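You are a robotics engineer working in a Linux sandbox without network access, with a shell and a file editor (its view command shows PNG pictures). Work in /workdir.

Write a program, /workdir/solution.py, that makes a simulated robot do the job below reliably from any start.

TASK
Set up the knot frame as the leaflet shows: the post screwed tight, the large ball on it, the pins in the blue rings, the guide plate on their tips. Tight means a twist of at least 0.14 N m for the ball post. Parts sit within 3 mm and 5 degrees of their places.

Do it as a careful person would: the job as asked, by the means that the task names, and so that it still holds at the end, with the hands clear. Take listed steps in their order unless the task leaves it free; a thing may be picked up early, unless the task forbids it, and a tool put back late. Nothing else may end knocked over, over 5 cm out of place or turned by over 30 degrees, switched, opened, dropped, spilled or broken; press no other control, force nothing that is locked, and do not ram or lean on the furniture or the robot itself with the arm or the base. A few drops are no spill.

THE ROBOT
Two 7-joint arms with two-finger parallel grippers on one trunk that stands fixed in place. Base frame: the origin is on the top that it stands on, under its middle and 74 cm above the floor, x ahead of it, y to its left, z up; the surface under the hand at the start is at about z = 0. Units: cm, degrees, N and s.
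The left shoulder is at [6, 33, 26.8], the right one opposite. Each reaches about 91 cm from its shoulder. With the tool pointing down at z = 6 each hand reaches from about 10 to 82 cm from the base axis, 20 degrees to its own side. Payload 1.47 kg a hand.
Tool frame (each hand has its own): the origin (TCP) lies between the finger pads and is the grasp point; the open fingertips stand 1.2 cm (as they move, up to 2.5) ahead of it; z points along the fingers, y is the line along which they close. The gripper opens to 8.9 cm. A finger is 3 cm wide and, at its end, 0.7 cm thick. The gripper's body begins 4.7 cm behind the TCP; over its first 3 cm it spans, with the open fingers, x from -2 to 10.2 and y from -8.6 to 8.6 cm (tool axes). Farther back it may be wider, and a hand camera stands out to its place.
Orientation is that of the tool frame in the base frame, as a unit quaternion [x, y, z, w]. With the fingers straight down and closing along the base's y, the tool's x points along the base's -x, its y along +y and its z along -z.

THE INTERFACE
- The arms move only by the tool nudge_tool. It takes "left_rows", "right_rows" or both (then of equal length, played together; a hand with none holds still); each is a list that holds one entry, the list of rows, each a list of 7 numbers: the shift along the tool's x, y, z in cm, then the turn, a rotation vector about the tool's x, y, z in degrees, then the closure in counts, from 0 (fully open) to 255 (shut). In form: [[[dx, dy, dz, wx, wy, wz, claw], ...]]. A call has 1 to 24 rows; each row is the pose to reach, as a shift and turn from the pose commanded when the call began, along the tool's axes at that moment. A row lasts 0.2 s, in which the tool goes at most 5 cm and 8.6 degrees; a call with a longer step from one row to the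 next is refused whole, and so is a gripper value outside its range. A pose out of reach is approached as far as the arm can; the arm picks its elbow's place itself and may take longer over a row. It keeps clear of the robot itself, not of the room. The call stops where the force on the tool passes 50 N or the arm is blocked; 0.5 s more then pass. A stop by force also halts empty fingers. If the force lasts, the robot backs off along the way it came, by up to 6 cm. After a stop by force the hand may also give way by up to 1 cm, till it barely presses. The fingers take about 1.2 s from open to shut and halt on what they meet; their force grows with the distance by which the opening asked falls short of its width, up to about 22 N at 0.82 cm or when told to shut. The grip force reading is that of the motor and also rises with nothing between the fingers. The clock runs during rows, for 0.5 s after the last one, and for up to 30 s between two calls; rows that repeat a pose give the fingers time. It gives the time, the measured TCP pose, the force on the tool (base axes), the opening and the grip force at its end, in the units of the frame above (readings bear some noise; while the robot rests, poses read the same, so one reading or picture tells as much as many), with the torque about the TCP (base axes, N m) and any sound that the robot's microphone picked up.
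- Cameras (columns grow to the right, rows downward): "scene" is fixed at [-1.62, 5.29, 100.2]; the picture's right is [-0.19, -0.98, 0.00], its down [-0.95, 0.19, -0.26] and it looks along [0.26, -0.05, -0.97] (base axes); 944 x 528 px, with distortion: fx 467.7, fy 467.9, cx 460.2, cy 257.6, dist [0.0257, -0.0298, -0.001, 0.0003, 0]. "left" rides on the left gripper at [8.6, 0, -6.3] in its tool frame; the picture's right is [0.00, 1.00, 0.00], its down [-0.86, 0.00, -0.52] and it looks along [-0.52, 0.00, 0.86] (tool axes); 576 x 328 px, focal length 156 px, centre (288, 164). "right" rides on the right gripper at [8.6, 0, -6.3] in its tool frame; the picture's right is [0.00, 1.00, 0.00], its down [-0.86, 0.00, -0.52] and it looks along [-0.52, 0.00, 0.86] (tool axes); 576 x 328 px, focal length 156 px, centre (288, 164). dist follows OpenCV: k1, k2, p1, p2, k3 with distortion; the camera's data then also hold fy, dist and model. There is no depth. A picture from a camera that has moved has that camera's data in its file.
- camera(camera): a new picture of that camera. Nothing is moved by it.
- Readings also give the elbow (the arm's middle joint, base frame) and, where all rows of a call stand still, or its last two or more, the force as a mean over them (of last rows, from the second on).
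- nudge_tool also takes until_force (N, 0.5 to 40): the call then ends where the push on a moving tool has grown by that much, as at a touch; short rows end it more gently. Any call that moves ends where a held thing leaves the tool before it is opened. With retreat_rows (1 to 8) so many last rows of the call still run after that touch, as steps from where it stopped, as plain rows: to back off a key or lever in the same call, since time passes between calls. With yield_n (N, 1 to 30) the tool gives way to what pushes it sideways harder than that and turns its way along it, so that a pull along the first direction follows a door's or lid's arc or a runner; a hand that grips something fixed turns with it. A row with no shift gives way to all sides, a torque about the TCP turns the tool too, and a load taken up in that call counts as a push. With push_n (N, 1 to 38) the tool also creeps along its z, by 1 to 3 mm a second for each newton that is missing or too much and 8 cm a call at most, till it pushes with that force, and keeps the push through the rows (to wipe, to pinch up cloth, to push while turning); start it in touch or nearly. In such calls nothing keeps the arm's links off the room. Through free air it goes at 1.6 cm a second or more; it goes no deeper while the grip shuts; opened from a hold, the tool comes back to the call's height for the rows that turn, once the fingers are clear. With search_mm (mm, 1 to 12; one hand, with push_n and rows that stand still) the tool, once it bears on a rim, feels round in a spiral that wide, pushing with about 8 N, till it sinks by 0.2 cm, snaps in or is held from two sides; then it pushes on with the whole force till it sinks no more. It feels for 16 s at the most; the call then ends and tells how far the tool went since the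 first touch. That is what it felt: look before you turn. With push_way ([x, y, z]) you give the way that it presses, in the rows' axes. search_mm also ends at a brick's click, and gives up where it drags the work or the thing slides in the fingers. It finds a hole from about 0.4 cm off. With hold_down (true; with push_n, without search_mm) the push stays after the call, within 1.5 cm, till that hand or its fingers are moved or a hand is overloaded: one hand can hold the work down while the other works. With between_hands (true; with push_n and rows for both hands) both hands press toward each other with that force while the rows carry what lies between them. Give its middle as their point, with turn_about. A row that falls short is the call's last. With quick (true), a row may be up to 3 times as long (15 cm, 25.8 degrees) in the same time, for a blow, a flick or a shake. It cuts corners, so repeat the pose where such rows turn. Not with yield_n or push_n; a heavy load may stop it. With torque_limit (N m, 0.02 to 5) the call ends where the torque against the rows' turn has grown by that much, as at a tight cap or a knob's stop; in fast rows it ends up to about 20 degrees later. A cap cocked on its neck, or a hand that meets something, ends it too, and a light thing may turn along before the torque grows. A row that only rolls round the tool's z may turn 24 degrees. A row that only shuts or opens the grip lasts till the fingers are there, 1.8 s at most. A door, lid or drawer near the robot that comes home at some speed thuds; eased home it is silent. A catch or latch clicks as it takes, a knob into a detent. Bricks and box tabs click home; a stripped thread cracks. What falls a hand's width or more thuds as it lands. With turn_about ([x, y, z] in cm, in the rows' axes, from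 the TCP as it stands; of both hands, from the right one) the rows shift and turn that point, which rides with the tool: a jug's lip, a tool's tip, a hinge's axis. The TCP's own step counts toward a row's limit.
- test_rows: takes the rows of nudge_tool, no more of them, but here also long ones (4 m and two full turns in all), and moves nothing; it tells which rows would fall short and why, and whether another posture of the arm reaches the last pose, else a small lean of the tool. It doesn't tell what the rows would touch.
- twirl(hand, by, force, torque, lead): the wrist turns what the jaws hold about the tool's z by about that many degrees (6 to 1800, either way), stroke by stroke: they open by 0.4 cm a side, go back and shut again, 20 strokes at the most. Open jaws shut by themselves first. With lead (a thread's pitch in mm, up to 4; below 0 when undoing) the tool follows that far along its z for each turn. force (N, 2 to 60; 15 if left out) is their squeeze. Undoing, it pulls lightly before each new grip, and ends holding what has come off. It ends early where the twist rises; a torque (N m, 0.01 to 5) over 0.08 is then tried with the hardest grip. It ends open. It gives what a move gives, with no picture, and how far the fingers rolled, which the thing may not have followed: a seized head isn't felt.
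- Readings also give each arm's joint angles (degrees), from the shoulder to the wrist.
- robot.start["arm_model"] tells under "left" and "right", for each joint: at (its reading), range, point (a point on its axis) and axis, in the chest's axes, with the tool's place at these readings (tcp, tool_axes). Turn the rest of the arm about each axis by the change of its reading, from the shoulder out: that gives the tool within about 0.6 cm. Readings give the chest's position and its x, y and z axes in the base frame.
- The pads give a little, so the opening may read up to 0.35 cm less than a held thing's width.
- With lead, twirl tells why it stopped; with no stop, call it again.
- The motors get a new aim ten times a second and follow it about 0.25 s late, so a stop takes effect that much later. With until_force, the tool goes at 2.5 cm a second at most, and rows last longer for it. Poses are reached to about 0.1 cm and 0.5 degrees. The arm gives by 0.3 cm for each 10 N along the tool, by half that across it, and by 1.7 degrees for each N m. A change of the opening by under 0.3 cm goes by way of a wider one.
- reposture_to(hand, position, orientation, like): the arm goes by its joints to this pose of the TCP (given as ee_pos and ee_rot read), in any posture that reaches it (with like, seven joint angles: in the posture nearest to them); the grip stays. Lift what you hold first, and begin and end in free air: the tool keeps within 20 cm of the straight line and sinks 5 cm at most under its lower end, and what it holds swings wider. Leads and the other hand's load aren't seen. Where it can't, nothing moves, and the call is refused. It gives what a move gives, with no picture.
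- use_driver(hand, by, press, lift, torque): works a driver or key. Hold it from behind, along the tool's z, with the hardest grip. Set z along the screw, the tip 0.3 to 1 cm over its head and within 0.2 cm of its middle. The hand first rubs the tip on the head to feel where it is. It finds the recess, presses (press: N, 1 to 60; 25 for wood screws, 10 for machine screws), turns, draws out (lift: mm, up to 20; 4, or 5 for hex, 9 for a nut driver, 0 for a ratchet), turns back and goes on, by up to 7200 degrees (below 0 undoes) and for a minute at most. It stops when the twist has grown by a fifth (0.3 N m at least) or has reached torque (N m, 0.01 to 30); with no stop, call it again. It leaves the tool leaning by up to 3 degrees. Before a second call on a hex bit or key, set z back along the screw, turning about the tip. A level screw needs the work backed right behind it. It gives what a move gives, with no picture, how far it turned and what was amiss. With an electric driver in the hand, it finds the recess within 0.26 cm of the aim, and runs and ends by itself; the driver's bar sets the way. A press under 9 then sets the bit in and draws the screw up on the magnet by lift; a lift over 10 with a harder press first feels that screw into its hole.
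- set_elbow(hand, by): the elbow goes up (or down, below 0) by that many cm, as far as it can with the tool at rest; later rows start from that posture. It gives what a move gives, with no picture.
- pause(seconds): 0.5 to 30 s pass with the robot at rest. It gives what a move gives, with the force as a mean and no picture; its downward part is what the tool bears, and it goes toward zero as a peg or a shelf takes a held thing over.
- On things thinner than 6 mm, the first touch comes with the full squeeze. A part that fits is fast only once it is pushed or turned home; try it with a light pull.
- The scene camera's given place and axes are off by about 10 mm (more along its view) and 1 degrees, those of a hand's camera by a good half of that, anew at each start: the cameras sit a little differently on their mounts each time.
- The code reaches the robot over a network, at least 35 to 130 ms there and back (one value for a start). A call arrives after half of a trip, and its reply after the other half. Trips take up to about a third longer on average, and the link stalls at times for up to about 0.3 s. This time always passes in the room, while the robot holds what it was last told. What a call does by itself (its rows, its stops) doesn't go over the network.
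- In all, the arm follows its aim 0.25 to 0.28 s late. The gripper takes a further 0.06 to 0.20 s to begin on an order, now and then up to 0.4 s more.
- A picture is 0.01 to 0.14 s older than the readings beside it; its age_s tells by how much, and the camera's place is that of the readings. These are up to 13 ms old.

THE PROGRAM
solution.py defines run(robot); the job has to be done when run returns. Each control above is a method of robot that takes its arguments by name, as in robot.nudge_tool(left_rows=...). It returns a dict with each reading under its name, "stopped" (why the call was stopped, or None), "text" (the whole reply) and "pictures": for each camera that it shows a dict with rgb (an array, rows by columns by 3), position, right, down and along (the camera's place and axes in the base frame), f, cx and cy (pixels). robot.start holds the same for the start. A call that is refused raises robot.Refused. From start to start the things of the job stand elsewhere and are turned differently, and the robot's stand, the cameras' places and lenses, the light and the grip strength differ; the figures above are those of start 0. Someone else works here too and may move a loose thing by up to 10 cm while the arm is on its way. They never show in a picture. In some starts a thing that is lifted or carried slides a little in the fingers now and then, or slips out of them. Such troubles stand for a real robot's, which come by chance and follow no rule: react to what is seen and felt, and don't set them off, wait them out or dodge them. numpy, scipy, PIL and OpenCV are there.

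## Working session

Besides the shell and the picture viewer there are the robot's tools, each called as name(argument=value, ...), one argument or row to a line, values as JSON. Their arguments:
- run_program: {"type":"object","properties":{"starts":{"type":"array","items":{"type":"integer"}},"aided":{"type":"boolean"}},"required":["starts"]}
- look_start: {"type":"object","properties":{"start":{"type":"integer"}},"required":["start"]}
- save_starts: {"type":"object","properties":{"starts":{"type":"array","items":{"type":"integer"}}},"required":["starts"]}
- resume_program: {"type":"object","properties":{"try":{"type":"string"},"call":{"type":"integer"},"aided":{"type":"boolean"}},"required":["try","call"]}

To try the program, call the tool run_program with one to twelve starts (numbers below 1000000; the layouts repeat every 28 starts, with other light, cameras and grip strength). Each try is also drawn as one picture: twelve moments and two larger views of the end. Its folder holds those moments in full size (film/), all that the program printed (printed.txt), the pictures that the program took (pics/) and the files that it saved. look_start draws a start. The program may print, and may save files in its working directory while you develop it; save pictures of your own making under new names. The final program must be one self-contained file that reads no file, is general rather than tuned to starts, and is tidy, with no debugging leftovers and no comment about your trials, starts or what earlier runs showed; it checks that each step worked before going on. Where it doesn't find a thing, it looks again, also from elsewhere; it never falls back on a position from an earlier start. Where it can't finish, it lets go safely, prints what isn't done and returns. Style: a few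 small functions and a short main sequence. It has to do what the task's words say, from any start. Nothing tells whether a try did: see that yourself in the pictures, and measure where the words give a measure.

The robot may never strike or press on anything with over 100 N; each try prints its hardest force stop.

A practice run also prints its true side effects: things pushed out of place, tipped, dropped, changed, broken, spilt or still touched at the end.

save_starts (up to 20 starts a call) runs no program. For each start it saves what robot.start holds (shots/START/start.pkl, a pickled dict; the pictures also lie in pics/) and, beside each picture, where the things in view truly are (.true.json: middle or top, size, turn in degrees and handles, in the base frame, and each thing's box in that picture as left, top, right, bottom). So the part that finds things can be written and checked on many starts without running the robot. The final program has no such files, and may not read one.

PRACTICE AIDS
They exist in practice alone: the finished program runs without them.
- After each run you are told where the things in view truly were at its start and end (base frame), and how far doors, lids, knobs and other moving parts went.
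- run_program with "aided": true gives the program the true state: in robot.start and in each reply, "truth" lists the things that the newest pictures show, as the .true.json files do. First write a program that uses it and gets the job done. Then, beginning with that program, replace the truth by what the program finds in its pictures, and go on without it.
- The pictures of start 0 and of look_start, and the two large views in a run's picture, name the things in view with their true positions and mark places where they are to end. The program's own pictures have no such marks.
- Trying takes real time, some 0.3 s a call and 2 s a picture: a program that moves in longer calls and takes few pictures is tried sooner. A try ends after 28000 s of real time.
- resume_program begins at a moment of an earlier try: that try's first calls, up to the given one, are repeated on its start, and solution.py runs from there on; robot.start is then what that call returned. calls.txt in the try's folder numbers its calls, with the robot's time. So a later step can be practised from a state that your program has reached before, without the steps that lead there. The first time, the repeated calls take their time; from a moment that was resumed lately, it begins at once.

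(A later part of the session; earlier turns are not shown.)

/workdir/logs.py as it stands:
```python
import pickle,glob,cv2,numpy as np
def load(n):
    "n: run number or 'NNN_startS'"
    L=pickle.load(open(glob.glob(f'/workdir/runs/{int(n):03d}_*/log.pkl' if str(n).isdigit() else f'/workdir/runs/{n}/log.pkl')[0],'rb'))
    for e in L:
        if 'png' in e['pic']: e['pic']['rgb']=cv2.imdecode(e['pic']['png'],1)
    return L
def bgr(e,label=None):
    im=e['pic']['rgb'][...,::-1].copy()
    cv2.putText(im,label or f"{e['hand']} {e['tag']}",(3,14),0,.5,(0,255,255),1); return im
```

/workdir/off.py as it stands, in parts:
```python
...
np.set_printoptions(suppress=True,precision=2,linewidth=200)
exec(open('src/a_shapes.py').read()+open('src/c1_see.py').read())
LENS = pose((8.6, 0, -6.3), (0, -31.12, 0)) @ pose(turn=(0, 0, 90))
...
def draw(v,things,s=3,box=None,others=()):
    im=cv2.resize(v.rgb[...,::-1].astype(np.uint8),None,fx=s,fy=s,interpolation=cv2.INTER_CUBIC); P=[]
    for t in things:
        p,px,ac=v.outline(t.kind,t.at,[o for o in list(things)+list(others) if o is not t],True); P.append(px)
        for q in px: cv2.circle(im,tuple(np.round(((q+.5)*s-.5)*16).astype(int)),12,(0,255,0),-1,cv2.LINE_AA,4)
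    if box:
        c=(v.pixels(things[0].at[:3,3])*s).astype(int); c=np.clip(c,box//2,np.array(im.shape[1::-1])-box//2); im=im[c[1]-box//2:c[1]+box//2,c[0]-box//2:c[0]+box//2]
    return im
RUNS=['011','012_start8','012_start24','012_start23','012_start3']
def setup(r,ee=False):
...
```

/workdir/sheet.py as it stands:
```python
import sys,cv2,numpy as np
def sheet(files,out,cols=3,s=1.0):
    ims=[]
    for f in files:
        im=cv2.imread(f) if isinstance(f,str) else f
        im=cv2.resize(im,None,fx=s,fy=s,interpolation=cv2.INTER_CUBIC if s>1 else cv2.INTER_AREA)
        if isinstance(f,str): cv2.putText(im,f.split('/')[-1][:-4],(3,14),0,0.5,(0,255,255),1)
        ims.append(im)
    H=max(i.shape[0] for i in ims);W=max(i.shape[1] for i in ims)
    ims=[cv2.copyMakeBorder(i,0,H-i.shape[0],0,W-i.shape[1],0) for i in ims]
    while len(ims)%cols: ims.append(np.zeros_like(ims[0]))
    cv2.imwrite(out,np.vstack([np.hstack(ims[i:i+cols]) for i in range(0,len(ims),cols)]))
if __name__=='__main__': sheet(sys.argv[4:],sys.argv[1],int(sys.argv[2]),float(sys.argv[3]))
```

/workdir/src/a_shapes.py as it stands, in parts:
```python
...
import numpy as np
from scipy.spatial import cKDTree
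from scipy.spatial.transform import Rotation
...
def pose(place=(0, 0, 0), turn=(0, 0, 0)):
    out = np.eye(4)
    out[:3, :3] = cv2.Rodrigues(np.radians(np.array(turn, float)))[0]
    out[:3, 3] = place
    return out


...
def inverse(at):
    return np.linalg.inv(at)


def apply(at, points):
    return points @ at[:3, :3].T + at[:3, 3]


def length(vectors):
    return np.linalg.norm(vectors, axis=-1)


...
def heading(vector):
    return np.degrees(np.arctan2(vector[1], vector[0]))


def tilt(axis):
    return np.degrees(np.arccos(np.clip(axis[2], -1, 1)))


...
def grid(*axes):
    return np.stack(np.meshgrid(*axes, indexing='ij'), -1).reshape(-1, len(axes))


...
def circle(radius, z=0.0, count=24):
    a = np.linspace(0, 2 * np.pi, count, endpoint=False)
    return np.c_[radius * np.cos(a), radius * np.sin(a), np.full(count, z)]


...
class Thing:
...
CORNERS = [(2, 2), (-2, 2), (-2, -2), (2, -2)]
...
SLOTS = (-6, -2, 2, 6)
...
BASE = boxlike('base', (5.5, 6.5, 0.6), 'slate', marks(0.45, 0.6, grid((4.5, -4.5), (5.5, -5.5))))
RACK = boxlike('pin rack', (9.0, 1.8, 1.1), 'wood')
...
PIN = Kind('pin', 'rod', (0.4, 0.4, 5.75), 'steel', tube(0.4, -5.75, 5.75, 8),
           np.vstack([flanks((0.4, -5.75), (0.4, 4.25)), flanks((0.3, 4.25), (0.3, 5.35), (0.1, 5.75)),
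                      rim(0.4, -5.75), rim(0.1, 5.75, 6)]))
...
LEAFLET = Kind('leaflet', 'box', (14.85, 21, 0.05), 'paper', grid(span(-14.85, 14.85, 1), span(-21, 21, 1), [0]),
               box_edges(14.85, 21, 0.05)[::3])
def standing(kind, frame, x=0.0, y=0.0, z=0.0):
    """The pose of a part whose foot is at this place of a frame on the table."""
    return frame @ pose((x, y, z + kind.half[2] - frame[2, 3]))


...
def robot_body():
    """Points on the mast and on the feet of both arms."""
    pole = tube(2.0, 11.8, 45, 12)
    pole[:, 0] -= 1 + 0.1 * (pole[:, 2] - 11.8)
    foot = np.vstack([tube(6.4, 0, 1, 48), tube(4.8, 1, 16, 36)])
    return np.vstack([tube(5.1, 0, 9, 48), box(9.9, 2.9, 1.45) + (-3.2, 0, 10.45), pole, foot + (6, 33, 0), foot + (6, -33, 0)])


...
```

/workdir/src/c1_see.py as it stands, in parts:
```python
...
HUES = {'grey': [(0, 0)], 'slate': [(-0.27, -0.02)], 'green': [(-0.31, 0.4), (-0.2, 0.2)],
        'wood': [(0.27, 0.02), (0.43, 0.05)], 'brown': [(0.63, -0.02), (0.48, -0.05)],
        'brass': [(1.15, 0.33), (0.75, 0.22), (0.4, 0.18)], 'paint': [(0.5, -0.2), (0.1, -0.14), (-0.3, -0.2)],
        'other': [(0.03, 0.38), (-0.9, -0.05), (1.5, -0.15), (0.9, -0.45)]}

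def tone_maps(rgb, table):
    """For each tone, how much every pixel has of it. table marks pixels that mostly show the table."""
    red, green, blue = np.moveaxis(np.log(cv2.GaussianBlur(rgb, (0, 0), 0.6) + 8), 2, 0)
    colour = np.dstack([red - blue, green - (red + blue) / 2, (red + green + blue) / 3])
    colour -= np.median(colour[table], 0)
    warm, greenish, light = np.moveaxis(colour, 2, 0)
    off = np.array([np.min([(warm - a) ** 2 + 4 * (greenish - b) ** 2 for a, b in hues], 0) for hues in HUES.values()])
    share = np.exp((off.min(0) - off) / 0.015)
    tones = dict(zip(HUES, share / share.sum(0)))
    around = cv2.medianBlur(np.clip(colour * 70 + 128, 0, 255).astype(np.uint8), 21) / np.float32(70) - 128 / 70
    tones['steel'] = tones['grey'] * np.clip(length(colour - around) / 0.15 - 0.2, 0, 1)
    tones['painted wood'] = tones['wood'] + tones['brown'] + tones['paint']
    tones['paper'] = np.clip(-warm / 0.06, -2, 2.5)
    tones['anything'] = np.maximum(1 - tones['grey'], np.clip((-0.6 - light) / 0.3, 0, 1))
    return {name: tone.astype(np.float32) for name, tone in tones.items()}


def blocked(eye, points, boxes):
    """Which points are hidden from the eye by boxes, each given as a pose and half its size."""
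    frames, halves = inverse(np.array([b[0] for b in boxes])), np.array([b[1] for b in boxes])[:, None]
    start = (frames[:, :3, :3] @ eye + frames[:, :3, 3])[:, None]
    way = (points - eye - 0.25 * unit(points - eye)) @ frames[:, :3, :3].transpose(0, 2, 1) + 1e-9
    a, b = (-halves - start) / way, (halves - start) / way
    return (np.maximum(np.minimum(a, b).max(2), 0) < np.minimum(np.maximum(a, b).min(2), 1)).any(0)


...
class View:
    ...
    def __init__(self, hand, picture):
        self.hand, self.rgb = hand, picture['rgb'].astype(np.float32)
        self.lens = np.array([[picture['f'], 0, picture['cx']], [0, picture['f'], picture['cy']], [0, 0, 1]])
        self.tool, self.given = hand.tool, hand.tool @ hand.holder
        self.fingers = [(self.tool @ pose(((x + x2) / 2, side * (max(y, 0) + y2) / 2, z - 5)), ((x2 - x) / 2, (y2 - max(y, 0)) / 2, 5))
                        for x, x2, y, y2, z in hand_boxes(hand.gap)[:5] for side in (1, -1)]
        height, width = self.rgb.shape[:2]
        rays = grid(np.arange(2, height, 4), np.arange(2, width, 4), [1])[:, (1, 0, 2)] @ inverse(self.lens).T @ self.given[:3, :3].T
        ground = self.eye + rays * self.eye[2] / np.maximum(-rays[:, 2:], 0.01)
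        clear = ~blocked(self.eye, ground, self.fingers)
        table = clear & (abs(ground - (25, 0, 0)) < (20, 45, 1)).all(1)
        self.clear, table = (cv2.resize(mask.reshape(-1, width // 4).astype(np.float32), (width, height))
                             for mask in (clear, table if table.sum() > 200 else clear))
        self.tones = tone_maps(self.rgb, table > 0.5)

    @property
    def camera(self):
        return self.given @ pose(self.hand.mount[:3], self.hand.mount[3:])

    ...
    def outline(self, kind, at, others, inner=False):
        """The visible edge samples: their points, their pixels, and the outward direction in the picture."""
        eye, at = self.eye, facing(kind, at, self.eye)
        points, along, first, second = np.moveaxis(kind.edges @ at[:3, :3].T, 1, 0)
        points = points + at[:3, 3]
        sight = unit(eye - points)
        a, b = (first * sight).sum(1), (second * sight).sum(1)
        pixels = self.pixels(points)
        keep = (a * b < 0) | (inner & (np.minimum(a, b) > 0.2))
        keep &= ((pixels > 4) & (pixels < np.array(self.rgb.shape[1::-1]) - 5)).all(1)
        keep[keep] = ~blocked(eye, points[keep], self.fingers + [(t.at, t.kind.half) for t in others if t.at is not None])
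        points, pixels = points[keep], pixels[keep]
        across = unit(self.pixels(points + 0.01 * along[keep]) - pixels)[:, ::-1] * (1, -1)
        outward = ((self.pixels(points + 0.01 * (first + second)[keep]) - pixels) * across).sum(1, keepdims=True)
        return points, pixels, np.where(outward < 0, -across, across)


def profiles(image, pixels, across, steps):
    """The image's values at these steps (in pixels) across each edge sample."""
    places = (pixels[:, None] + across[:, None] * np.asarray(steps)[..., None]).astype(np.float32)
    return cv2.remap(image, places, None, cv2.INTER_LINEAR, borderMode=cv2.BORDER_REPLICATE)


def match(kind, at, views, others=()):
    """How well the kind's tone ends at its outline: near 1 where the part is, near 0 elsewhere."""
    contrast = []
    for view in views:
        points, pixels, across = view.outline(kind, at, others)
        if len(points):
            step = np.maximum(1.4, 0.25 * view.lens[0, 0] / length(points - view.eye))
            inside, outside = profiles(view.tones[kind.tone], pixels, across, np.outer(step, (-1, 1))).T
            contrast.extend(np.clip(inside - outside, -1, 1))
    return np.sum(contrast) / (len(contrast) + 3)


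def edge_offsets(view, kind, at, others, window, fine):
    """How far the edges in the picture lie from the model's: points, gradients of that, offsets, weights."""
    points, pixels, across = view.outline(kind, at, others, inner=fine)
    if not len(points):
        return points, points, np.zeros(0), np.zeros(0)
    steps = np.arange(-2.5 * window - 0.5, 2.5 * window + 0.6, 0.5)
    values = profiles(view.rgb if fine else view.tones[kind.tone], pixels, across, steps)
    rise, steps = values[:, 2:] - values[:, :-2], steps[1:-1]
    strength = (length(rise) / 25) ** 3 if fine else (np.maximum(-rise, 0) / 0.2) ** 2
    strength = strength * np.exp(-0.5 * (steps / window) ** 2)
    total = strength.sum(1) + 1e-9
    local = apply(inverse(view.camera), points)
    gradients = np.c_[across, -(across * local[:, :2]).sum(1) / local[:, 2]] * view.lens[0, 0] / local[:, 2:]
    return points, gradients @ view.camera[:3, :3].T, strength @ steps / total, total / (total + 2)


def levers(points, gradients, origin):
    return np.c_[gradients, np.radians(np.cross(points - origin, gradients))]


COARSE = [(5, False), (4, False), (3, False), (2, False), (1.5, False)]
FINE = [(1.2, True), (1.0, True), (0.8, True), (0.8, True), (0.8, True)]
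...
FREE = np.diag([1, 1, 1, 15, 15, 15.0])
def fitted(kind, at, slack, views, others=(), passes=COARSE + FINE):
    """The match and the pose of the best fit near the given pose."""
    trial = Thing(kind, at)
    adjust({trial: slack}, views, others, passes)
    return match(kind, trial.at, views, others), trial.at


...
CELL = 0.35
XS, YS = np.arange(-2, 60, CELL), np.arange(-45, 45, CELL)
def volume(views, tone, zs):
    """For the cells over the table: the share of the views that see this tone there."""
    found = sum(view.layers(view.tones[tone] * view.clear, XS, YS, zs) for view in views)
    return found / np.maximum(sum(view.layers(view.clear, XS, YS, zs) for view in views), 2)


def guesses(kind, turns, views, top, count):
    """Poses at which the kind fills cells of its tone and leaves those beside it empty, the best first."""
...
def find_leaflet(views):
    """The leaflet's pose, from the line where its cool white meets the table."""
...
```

View /workdir/v/a.png

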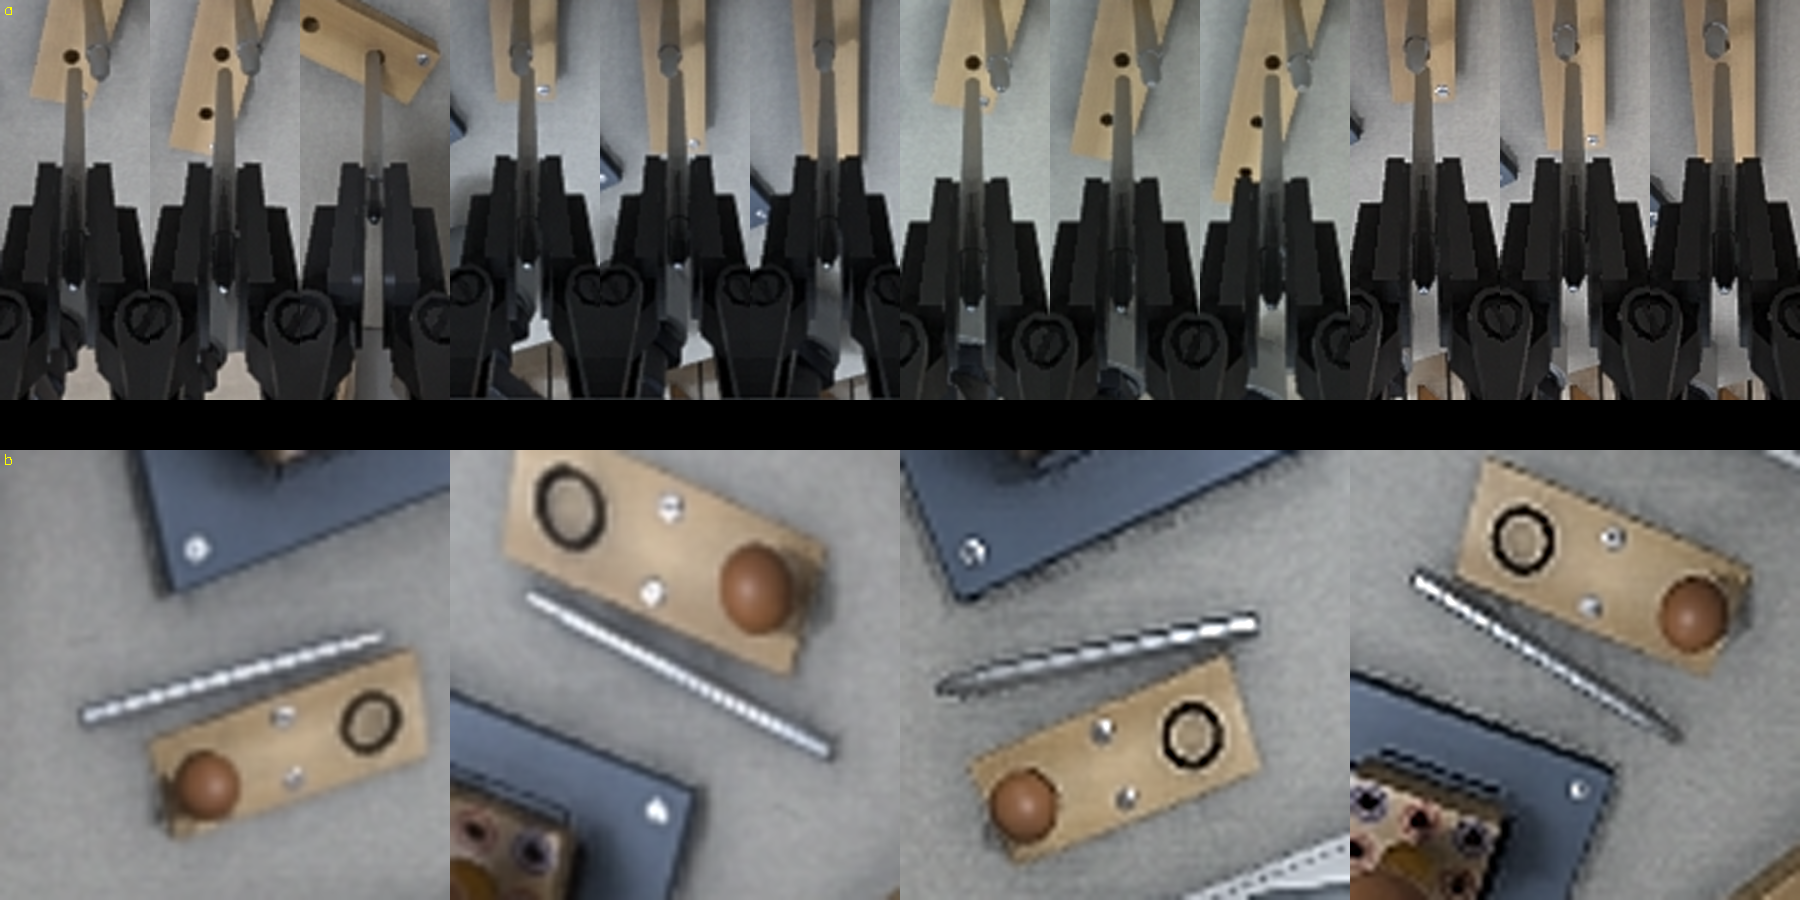

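```bash
cd /workdir && python3 - <<'E'
s=open('src/c1_see.py').read()
a=s.index("def tone_maps"); b=s.index("def blocked")
s=s[:a]+'''def colours(rgb, table):
    """Warmth, greenness and lightness of each pixel, against those of the pixels marked as table."""
    red, green, blue = np.moveaxis(np.log(cv2.GaussianBlur(rgb, (0, 0), 0.6) + 8), 2, 0)
    colour = np.dstack([red - blue, green - (red + blue) / 2, (red + green + blue) / 3])
    return colour - np.median(colour[table], 0)


def tone_maps(colour):
    """For each tone, how much every pixel has of it."""
    warm, greenish, light = np.moveaxis(colour, 2, 0).copy()
    off = np.array([np.min([(warm - a) ** 2 + 4 * (greenish - b) ** 2 for a, b in hues], 0) for hues in HUES.values()])
    share = np.exp((off.min(0) - off) / 0.015)
    tones = dict(zip(HUES, share / share.sum(0)))
    gleam = cv2.morphologyEx(light, cv2.MORPH_TOPHAT, cv2.getStructuringElement(cv2.MORPH_ELLIPSE, (9, 9)))
    tones['steel'] = cv2.dilate(np.clip(gleam / 0.15 - 0.4, 0, 1) * (tones['grey'] + tones['slate']), np.ones((3, 3)))
    tones['painted wood'] = tones['wood'] + tones['brown'] + tones['paint']
    tones['paper'] = np.clip(-warm / 0.06, -2, 2.5)
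    tones['anything'] = np.maximum(1 - tones['grey'], np.clip((-0.6 - light) / 0.3, 0, 1))
    return tones


'''+s[b:]
s=s.replace("        self.tones = tone_maps(self.rgb, table > 0.5)\n","        self.colour = colours(self.rgb, table > 0.5)\n        self.tones = tone_maps(self.colour)\n")
s=s.replace('''        """The visible edge samples: their points, their pixels, and the outward direction in the picture."""''','''        """The visible edge samples: points, pixels, the way outward in the picture, and pixels outward per cm."""''')
s=s.replace('''        return points, pixels, np.where(outward < 0, -across, across)
''','''        across, local = np.where(outward < 0, -across, across), apply(inverse(self.camera), points)
        slopes = np.c_[across, -(across * local[:, :2]).sum(1) / local[:, 2]] * self.lens[0, 0] / local[:, 2:]
        return points, pixels, across, slopes @ self.camera[:3, :3].T
''')
a=s.index("def match"); b=s.index("def levers")
s=s[:a]+'''def ridges(view, pixels, across, widths):
    """Whether a grey bar of these widths stands out from what lies on both its sides."""
    steps = np.outer(widths, -np.linspace(0, 1, 7))
    steps[:, (0, -1)] += (1.5, -1.5)
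    colour = profiles(view.colour, pixels, across, steps)
    inside, change = colour[:, 1:-1] - colour[:, :1], colour[:, -1:] - colour[:, :1]
    blend = np.clip((inside * change).sum(2) / (length(change) ** 2 + 1e-6), 0, 1)
    greyish = length(colour[:, 1:-1, :2]) < 0.22
    return np.clip((greyish * length(inside - blend[..., None] * change)).max(1) / 0.07 - 0.4, 0, 1)


def evidence(kind, at, views, others):
    """For each visible sample of the outline: near 1 if the part's tone ends there, near 0 if not."""
    out = []
    for view in views:
        _, pixels, across, slopes = view.outline(kind, at, others)
        if len(pixels) and kind is PIN:
            out.extend(ridges(view, pixels, across, 0.8 * length(slopes)))
        elif len(pixels):
            steps = np.outer(np.maximum(1.6, 0.25 * length(slopes)), (-1, 1))
            out.extend(np.clip(profiles(view.tones[kind.tone], pixels, across, steps) @ (1, -1), -1, 1))
    return out


def match(kind, at, views, others=()):
    samples = evidence(kind, at, views, others)
    return np.sum(samples) / (len(samples) + 3)


def edge_offsets(view, kind, at, others, window, fine):
    """How far outward the picture's edges lie from the model's: points, pixels per cm, offsets, weights."""
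    points, pixels, across, slopes = view.outline(kind, at, others, inner=fine)
    if not len(points):
        return points, slopes, np.zeros(0), np.zeros(0)
    steps = np.arange(-2.5 * window - 0.5, 2.5 * window + 0.6, 0.5)
    values = profiles(view.rgb if fine else view.tones[kind.tone], pixels, across, steps)
    rise, steps = values[:, 2:] - values[:, :-2], steps[1:-1]
    strength = (length(rise) / 25) ** 3 if fine else (np.maximum(-rise, 0) / 0.2) ** 2
    strength = strength * np.exp(-0.5 * (steps / window) ** 2)
    total = strength.sum(1) + 1e-9
    return points, slopes, strength @ steps / total, total / (total + 2)


'''+s[b:]
s=s.replace("gradients","slopes")
s+='''

def find_clutter(views, known):
    """Points on whatever else lies on the table: the cells that hardly any view sees through."""
    zs = np.arange(0.3, 6, CELL)
    solid = np.minimum.accumulate(volume(views, 'anything', zs) > 0.8, 2)
    solid &= ~binary_erosion(solid, border_value=0)
    points = grid(XS, YS, zs)[solid.ravel()]
    return points[cKDTree(known[:, :2]).query(points[:, :2])[0] > 0.7]
'''
open('src/c1_see.py','w').write(s)
s=open('src/a_shapes.py').read()
s=s.replace("from scipy.spatial import cKDTree","from scipy.ndimage import binary_erosion\nfrom scipy.spatial import cKDTree")
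open('src/a_shapes.py','w').write(s)
s=open('off.py').read()
s=s.replace("p,px,ac=v.outline","p,px,ac,_=v.outline")
open('off.py','w').write(s)
E
cat > t7.py <<'E'
from off import *
ims=[]
for r in RUNS:
    L,hands,V,T=setup(r); F=list(T.values())
    lf=Thing(LEAFLET,find_leaflet(V)[1]); P=[Thing(PIN,standing(PIN,T[RACK].at,x,0,.4)) for x in SLOTS]
    known=np.vstack([apply(t.at,t.kind.skin) for t in F+[lf]]+[robot_body()])
    t=time.time(); C=find_clutter(V,known); print(r,len(C),round(time.time()-t,2))
    im=np.full((620,560,3),255,np.uint8)
    to=lambda p:(int(280-p[1]*6),int(400-p[0]*6))
    for p in known: cv2.circle(im,to(p),0,(200,200,200))
    for p in C[np.argsort(C[:,2])]: cv2.circle(im,to(p),1,cv2.applyColorMap(np.uint8([[p[2]*42]]),cv2.COLORMAP_JET)[0,0].tolist(),-1)
    ims.append(im[:430])
    print('  rack pins',[round(match(PIN,p.at,V[:3],F),2) for p in P],'none',[round(match(PIN,standing(PIN,T[RACK].at,x+2,0,.4),V[:3],F),2) for x in SLOTS],[round(match(PIN,standing(PIN,T[BASE].at,*c,1.2),V[:3],F),2) for c in CORNERS])
    S=[view(e,hands) for e in L if e['tag']=='search'][-2:]
    tr=[t for v in S for t in v.e['truth'] if t['name']=='frame pin' and t['tilt']>45]
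    if tr:
        t=time.time(); G=guesses(PIN,[pose(turn=(0,0,y))@pose(turn=(0,p,0)) for p in(90,82,98) for y in range(0,180,3)],S,3,8); print('  ',tr[0],time.time()-t)
        for g in G:
            s,a=fitted(PIN,g,FREE*.3,S,[T[BASE],T[RACK]],COARSE[3:]+FINE); print('   ',g[:3,3],round(tilt(g[:3,2])),round(match(PIN,g,S),2),'->',round(s,2),a[:3,3],round(tilt(a[:3,2])),round(heading(a[:3,2])))
sheet(ims,'v/a.png',3,1)
E
python3 t7.py
```

```text
011 4194 0.21
  rack pins [np.float32(0.8), np.float32(0.76), np.float32(0.82), np.float32(0.73)] none [np.float32(0.01), np.float32(0.01), np.float32(0.0), np.float32(0.02)] [np.float32(0.07), np.float32(0.37), np.float32(0.13), np.float32(0.09)]
012_start8 2978 0.18
  rack pins [np.float32(0.58), np.float32(0.46), np.float32(0.76), np.float32(0.78)] none [np.float32(0.01), np.float32(0.02), np.float32(0.02), np.float32(0.02)] [np.float32(0.06), np.float32(0.19), np.float32(0.08), np.float32(0.03)]
   {'name': 'frame pin', 'centre': [32.1, -1.0, 0.4], 'size': [0.8, 0.8, 11.5], 'yaw': 176.0, 'tilt': 90, 'foot_top_z': [-0.2, 1.0]} 0.3570528030395508
    [31.95 -1.25  0.3 ] 90 0.94 -> 0.96 [32.01 -1.05 -0.06] 92 86
    [31.95 -0.9   1.  ] 98 0.87 -> 0.92 [31.97 -0.98  1.04] 103 85
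    [31.95 -0.9   1.  ] 82 0.86 -> 0.84 [31.93 -0.81  0.96] 81 85
    [31.6  -4.05  1.  ] 98 0.61 -> 0.64 [31.67 -4.02  0.98] 98 83
    [31.95 -4.4   1.  ] 82 0.61 -> 0.66 [31.82 -4.32  0.92] 83 87
    [32.3   1.9   0.65] 90 0.65 -> 0.64 [32.26  1.98  0.58] 90 83
    [  9.2  -44.65   0.3 ] 90 0.17 -> 0.5 [  9.21 -44.91   0.55] 89 178
    [31.95 -4.4   0.3 ] 90 0.62 -> 0.65 [31.84 -4.27  0.21] 89 87
012_start24 3978 0.19
  rack pins [np.float32(0.8), np.float32(0.8), np.float32(0.76), np.float32(0.83)] none [np.float32(0.0), np.float32(0.01), np.float32(0.0), np.float32(0.03)] [np.float32(0.03), np.float32(0.21), np.float32(0.03), np.float32(0.03)]
   {'name': 'frame pin', 'centre': [26.8, -8.8, 0.4], 'size': [0.8, 0.8, 11.5], 'yaw': -10.0, 'tilt': 90, 'foot_top_z': [-0.1, 0.9]} 0.29520416259765625
    [26.7  -8.25  0.65] 90 0.75 -> 0.94 [26.76 -8.64  0.38] 89 80
    [26.7  -8.95  1.35] 98 0.76 -> 0.83 [26.79 -8.64  1.09] 103 80
    [26.7  -8.95  1.35] 82 0.86 -> 0.96 [26.78 -8.9   1.11] 77 79
    [ 40.   -34.5    0.65] 90 0.45 -> 0.47 [ 40.14 -34.49   0.68] 90 136
    [ 39.65 -33.8    1.7 ] 90 0.45 -> 0.51 [ 39.99 -33.82   1.66] 92 136
    [ 40.7 -34.5   1.7] 98 0.52 -> 0.6 [ 40.53 -34.16   1.65] 100 142
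    [ 26.35 -11.05   1.7 ] 98 0.65 -> 0.65 [ 26.36 -10.99   1.72] 99 80
    [27.05 -6.15  0.3 ] 90 0.65 -> 0.65 [27.18 -6.09  0.16] 89 79
012_start23 3888 0.17
  rack pins [np.float32(0.72), np.float32(0.78), np.float32(0.81), np.float32(0.74)] none [np.float32(0.08), np.float32(0.13), np.float32(0.01), np.float32(0.05)] [np.float32(0.18), np.float32(0.2), np.float32(0.2), np.float32(0.09)]
012_start3 2764 0.21
  rack pins [np.float32(0.68), np.float32(0.75), np.float32(0.75), np.float32(0.76)] none [np.float32(0.03), np.float32(0.03), np.float32(0.02), np.float32(0.0)] [np.float32(0.06), np.float32(0.16), np.float32(0.03), np.float32(0.03)]
```

View /workdir/v/a.png

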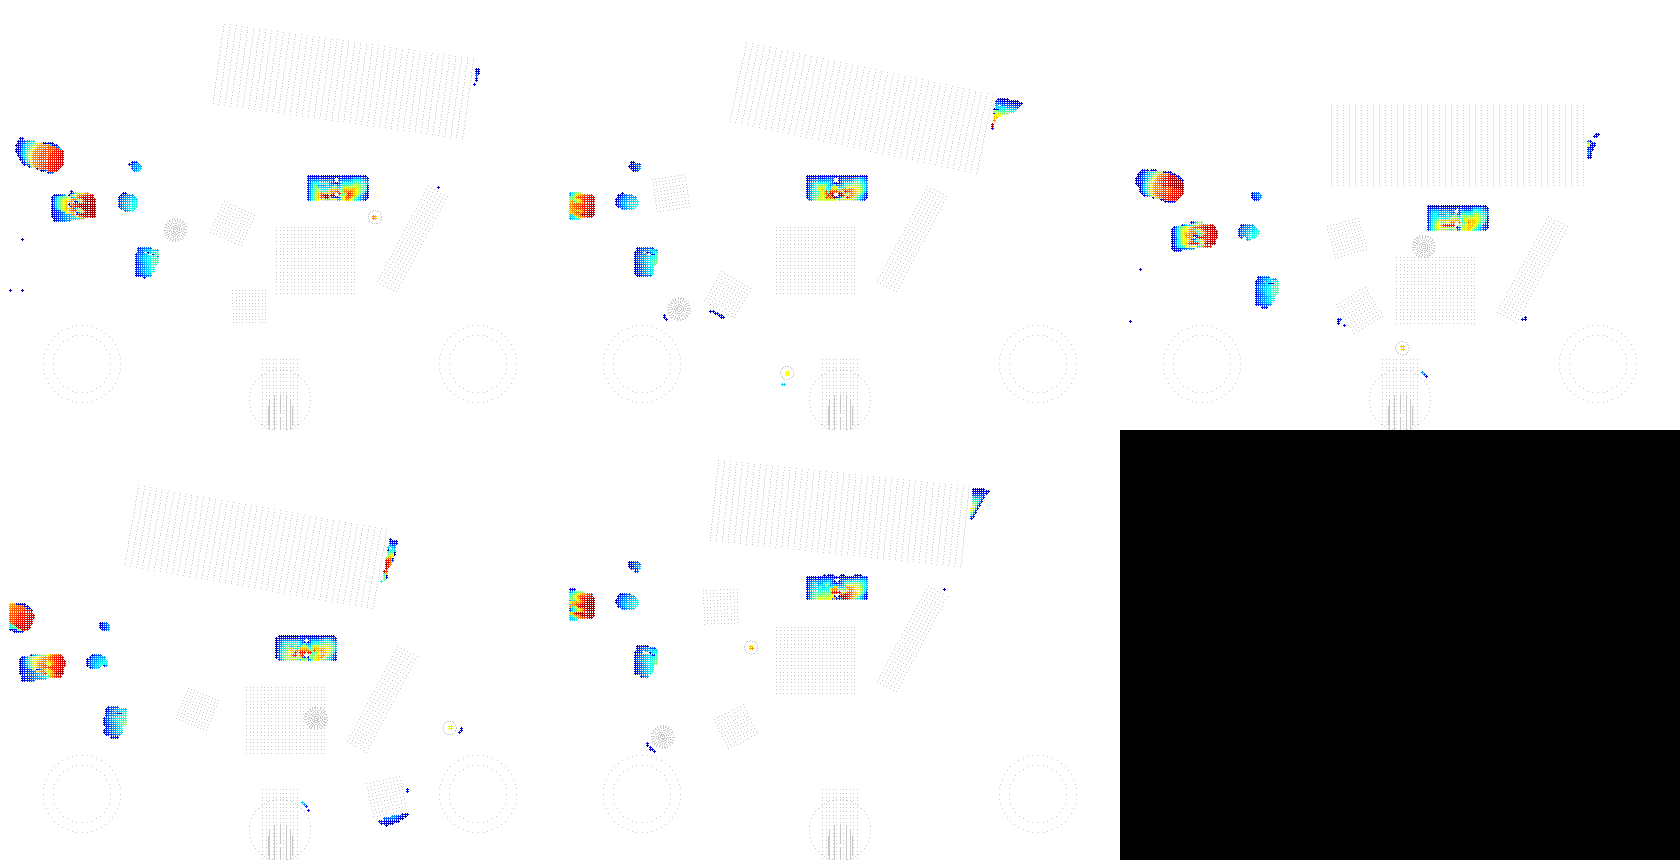

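```bash
cd /workdir && ls -la . src old && cat build.sh && cat src/a_shapes.py
```

```text
.:
total 140
drwxr-xr-x  9 agent agent  4096 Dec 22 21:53 .
drwxr-xr-x 22 root  root   4096 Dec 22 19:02 ..
-rw-r--r--  1 agent agent  4272 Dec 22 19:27 aid.py
-rw-r--r--  1 agent agent  2810 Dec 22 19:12 ba.py
-rwxr-xr-x  1 agent agent   421 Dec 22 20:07 build.sh
-rw-r--r--  1 agent agent   184 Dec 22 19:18 c0.npy
-rw-r--r--  1 agent agent  2840 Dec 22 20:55 col.py
-rw-r--r--  1 agent agent  2289 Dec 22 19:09 lib0.py
-rw-r--r--  1 agent agent   484 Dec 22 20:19 logs.py
-rw-r--r--  1 agent agent  2090 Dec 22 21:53 off.py
drwxr-xr-x  3 agent agent  4096 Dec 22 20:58 old
drwxr-xr-x  2 agent agent  4096 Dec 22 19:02 pics
drwxr-xr-x 16 agent agent  4096 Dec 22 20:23 runs
-rw-r--r--  1 agent agent   748 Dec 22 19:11 sheet.py
drwxr-xr-x 30 agent agent  4096 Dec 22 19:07 shots
-rw-r--r--  1 agent agent 26979 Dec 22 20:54 solution.py
drwxr-xr-x  2 agent agent  4096 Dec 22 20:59 src
drwxr-xr-x  3 agent agent  4096 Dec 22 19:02 start0
-rw-r--r--  1 agent agent   448 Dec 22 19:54 t1.py
-rw-r--r--  1 agent agent  1306 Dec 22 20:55 t2.py
-rw-r--r--  1 agent agent   408 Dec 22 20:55 t3.py
-rw-r--r--  1 agent agent  1207 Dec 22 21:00 t4.py
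-rw-r--r--  1 agent agent  1268 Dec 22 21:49 t5.py
-rw-r--r--  1 agent agent  1650 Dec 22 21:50 t6.py
-rw-r--r--  1 agent agent  1466 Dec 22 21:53 t7.py
-rw-r--r--  1 agent agent   271 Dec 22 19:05 tools_view.py
drwxr-xr-x  2 agent agent  4096 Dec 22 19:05 v

old:
total 40
drwxr-xr-x 3 agent agent  4096 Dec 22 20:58 .
drwxr-xr-x 9 agent agent  4096 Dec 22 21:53 ..
-rw-r--r-- 1 agent agent 26979 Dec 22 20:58 solution_truth.py
drwxr-xr-x 2 agent agent  4096 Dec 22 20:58 src1

src:
total 68
drwxr-xr-x 2 agent agent  4096 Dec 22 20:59 .
drwxr-xr-x 9 agent agent  4096 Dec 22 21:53 ..
-rw-r--r-- 1 agent agent  8824 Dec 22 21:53 a_shapes.py
-rw-r--r-- 1 agent agent  4363 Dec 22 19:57 b_hand.py
-rw-r--r-- 1 agent agent 14451 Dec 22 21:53 c1_see.py
-rw-r--r-- 1 agent agent  3588 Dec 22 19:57 c_truth.py
-rw-r--r-- 1 agent agent  3423 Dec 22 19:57 d_plan.py
-rw-r--r-- 1 agent agent  8359 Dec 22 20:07 e_job.py
-rw-r--r-- 1 agent agent  1542 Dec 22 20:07 z_debug.py
#!/bin/sh
# build.sh truth | dev | final
cd /workdir
case $1 in
truth) cat src/a_shapes.py src/b_hand.py src/c_truth.py src/d_plan.py src/e_job.py src/z_debug.py > solution.py;;
dev) cat src/a_shapes.py src/b_hand.py src/c_eyes.py src/d_plan.py src/e_job.py src/z_debug.py > solution.py;;
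final) cat src/a_shapes.py src/b_hand.py src/c_eyes.py src/d_plan.py src/e_job.py > solution.py;;
esac
python3 -c "import solution"
"""Sets up the monkey fist frame: block, ball post, large ball, four pins, guide plate.

Lengths are in cm, angles in degrees. A pose is a 4 x 4 matrix in the robot's base frame.
A part's own frame has its origin in the part's middle, with z up as the part is built in.
"""
from dataclasses import dataclass
from itertools import pairwise, product

import cv2
import numpy as np
from scipy.ndimage import binary_erosion
from scipy.spatial import cKDTree
from scipy.spatial.transform import Rotation


class Trouble(Exception):
    """A step did not go as it should."""


# ---------------------------------------------------------------- geometry

X, Y, Z = np.eye(3)


def pose(place=(0, 0, 0), turn=(0, 0, 0)):
    out = np.eye(4)
    out[:3, :3] = cv2.Rodrigues(np.radians(np.array(turn, float)))[0]
    out[:3, 3] = place
    return out


def upright(place, yaw=0.0):
    return pose(place, (0, 0, yaw))


def raised(at, height):
    return pose((0, 0, height)) @ at


def backed(tool, distance):
    return tool @ pose((0, 0, -distance))


def shifted(at, change):
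    """The pose after a shift and a turn about its own origin, both along the base's axes."""
    out = pose(turn=change[3:]) @ at
    out[:3, 3] = at[:3, 3] + change[:3]
    return out


def tool_at(place, yaw, pitch=0.0):
    """Fingers down, the camera looking toward yaw; a positive pitch makes it look more steeply."""
    return upright(place, yaw) @ pose(turn=(0, 180 + pitch, 0))


def yaw_and_lean(tool):
    plumb = pose(turn=-unit(np.cross(-Z, tool[:3, 2])) * tilt(-tool[:3, 2])) @ tool
    return heading(-plumb[:3, 0]), turn_of(inverse(plumb) @ tool)[:2]


def inverse(at):
    return np.linalg.inv(at)


def apply(at, points):
    return points @ at[:3, :3].T + at[:3, 3]


def length(vectors):
    return np.linalg.norm(vectors, axis=-1)


def unit(vectors):
    return vectors / np.maximum(length(vectors), 1e-9)[..., None]


def turn_of(at):
    return Rotation.from_matrix(at[:3, :3]).as_rotvec(degrees=True)


def heading(vector):
    return np.degrees(np.arctan2(vector[1], vector[0]))


def tilt(axis):
    return np.degrees(np.arccos(np.clip(axis[2], -1, 1)))


def apart(a, b):
    return length(a[:3, 3] - b[:3, 3])


def span(low, high, step=0.6):
    return np.linspace(low, high, int(np.ceil((high - low) / step)) + 1)


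def grid(*axes):
    return np.stack(np.meshgrid(*axes, indexing='ij'), -1).reshape(-1, len(axes))


# ---------------------------------------------------------------- shapes as points and as edges

def circle(radius, z=0.0, count=24):
    a = np.linspace(0, 2 * np.pi, count, endpoint=False)
    return np.c_[radius * np.cos(a), radius * np.sin(a), np.full(count, z)]


def box(x, y, z):
    points = grid(span(-x, x), span(-y, y), span(-z, z))
    return points[np.isclose(abs(points), (x, y, z)).any(1)]


def tube(radius, low, high, count=24):
    return np.vstack([circle(radius, z, count) for z in span(low, high)])


def sphere(radius):
    return np.vstack([circle(radius * np.sin(a), radius * np.cos(a)) for a in span(0, np.pi, 0.2)])


def edges(points, along, first, second):
    """Samples of an edge: their place, its direction, and the normals of the two faces that meet there."""
    return np.stack(np.broadcast_arrays(points, along, first, second), 1)


def line(start, end, first, second, step=0.45):
    count = int(np.ceil(length(end - start) / step))
    return edges(start + np.outer((np.arange(count) + 0.5) / count, end - start), unit(end - start), first, second)


def box_edges(*half):
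    out = []
    for axis, a, b in product(range(3), (1, -1), (1, -1)):
        along, first, second = np.roll(np.eye(3), -axis, 0) * [[1], [a], [b]]
        middle = (first + second) * half
        out.append(line(middle - along * half, middle + along * half, first, second))
    return np.vstack(out)


def rim(radius, z, count=20):
    """Where the end face of a rod meets its side."""
    out = circle(1, count=count)
    return edges(circle(radius, z, count), np.cross(Z, out), np.sign(z) * Z, out)


def marks(radius, z, places=((0, 0),), count=12):
    """Circles on a flat face: holes, printed rings, screw heads."""
    along, normal = np.cross(Z, circle(1, count=count)), np.sign(z) * Z
    return np.vstack([edges(circle(radius, z, count) + (x, y, 0), along, normal, normal) for x, y in places])


def flanks(*profile):
    """Both sides of a rod, as seen from its x axis; the profile lists radius and z."""
    return np.vstack([line(r * side + z * Z, r2 * side + z2 * Z, X + side / 99, side / 99 - X, 0.35)
                      for (r, z), (r2, z2) in pairwise(profile) for side in (Y, -Y)])


def horizon(radius):
    """The outline of a ball, as seen from its x axis."""
    out = np.roll(circle(1, count=36), 1, 1)
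    return edges(radius * out, np.cross(X, out), X + out / 99, out / 99 - X)


# ---------------------------------------------------------------- the kit

@dataclass(eq=False)
class Kind:
    name: str
    form: str                       # box, rod or ball
    half: tuple                     # half its size along x, y and z
    tone: str
    skin: np.ndarray                # points on its surface
    edges: np.ndarray


@dataclass(eq=False)
class Thing:
    kind: Kind
    at: np.ndarray = None           # None while its place is unknown


def boxlike(name, half, tone, *circles):
    return Kind(name, 'box', half, tone, box(*half), np.vstack([box_edges(*half), *circles]))


def both_faces(radius, z, places=((0, 0),), count=12):
    return np.vstack([marks(radius, z, places, count), marks(radius, -z, places, count)])


CORNERS = [(2, 2), (-2, 2), (-2, -2), (2, -2)]
RINGS = [*CORNERS, (2, 0), (0, 2), (-2, 0), (0, -2)]
SLOTS = (-6, -2, 2, 6)
BASE_TOP, BLOCK_TOP, STUD_TOP, PIN_FLOOR = 1.2, 3.7, 5.0, 0.4

BASE = boxlike('base', (5.5, 6.5, 0.6), 'slate', marks(0.45, 0.6, grid((4.5, -4.5), (5.5, -5.5))))
RACK = boxlike('pin rack', (9.0, 1.8, 1.1), 'wood')
BLOCK = boxlike('pin block', (2.8, 2.8, 1.25), 'painted wood', both_faces(0.42, 1.25, RINGS), marks(0.75, 1.25, RINGS))
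PLATE = boxlike('guide plate', (2.7, 2.7, 0.5), 'green', both_faces(0.34, 0.5, CORNERS), both_faces(1.2, 0.5, count=24))
POST = Kind('ball post', 'rod', (1.1, 1.1, 1.6), 'brass', tube(1.1, -1.6, 1.6),
            np.vstack([flanks((1.1, -1.6), (1.1, 1.6)), rim(1.1, 1.6), rim(1.1, -1.6), marks(0.4, -1.6)]))
PIN = Kind('pin', 'rod', (0.4, 0.4, 5.75), 'steel', tube(0.4, -5.75, 5.75, 8),
           np.vstack([flanks((0.4, -5.75), (0.4, 4.25)), flanks((0.3, 4.25), (0.3, 5.35), (0.1, 5.75)),
                      rim(0.4, -5.75), rim(0.1, 5.75, 6)]))
BALL = Kind('large ball', 'ball', (1.9, 1.9, 1.9), 'brown', sphere(1.9), horizon(1.92))
LEAFLET = Kind('leaflet', 'box', (14.85, 21, 0.05), 'paper', grid(span(-14.85, 14.85, 1), span(-21, 21, 1), [0]),
               box_edges(14.85, 21, 0.05)[::3])


def standing(kind, frame, x=0.0, y=0.0, z=0.0):
    """The pose of a part whose foot is at this place of a frame on the table."""
    return frame @ pose((x, y, z + kind.half[2] - frame[2, 3]))


# ---------------------------------------------------------------- the robot's own shape

def robot_body():
    """Points on the mast and on the feet of both arms."""
    pole = tube(2.0, 11.8, 45, 12)
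    pole[:, 0] -= 1 + 0.1 * (pole[:, 2] - 11.8)
    foot = np.vstack([tube(6.4, 0, 1, 48), tube(4.8, 1, 16, 36)])
    return np.vstack([tube(5.1, 0, 9, 48), box(9.9, 2.9, 1.45) + (-3.2, 0, 10.45), pole, foot + (6, 33, 0), foot + (6, -33, 0)])


def fingertips(gap):
    """How far the fingertips stand ahead of the tool's origin at this opening."""
    return np.sqrt(5.5 ** 2 - (gap / 2 - 0.95) ** 2) - 3.03


def hand_boxes(gap):
    """The hand as boxes (x from, x to, |y| from, |y| to, front z), each reaching back along the tool."""
    tip, pad = fingertips(gap), gap / 2
    return np.array([(-1.55, 1.55, pad, pad + 0.8, tip), (-1.55, 1.55, pad, pad + 1.6, tip - 1.1),
                     (-1.5, 1.5, pad + 0.5, pad + 3.0, tip - 3.7), (-1.0, 1.0, pad + 0.5, min(pad + 5.3, 9.1), tip - 5.2),
                     (-3.1, 3.1, -9, 5.7, -4.4), (-4.3, 4.3, -9, 5.9, -9.5), (-6.1, 0, -9, 3.0, -7.5),
                     (0, 11.6, -9, 1.8, -5.8), (-6.2, 6.2, -9, 6.2, -15.5)])


def clearance(tool, gap, obstacles, far=3.0):
    """The least distance from the hand to the obstacles, up to far."""
    local = apply(inverse(tool), obstacles)
    local = local[(local[:, 2] < 2.5 + far) & (abs(local[:, 0] - 2.7) < 9 + far) & (abs(local[:, 1]) < 9.1 + far)]
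    x, y, z = local[:, :1], abs(local[:, 1:2]), local[:, 2:]
    b = hand_boxes(gap).T
    outside = np.stack([np.maximum(b[0] - x, x - b[1]), np.maximum(b[2] - y, y - b[3]), z - b[4]])
    distance = np.sqrt((np.maximum(outside, 0) ** 2).sum(0)) + np.minimum(outside.max(0), 0)
    return distance.min(initial=far)
```

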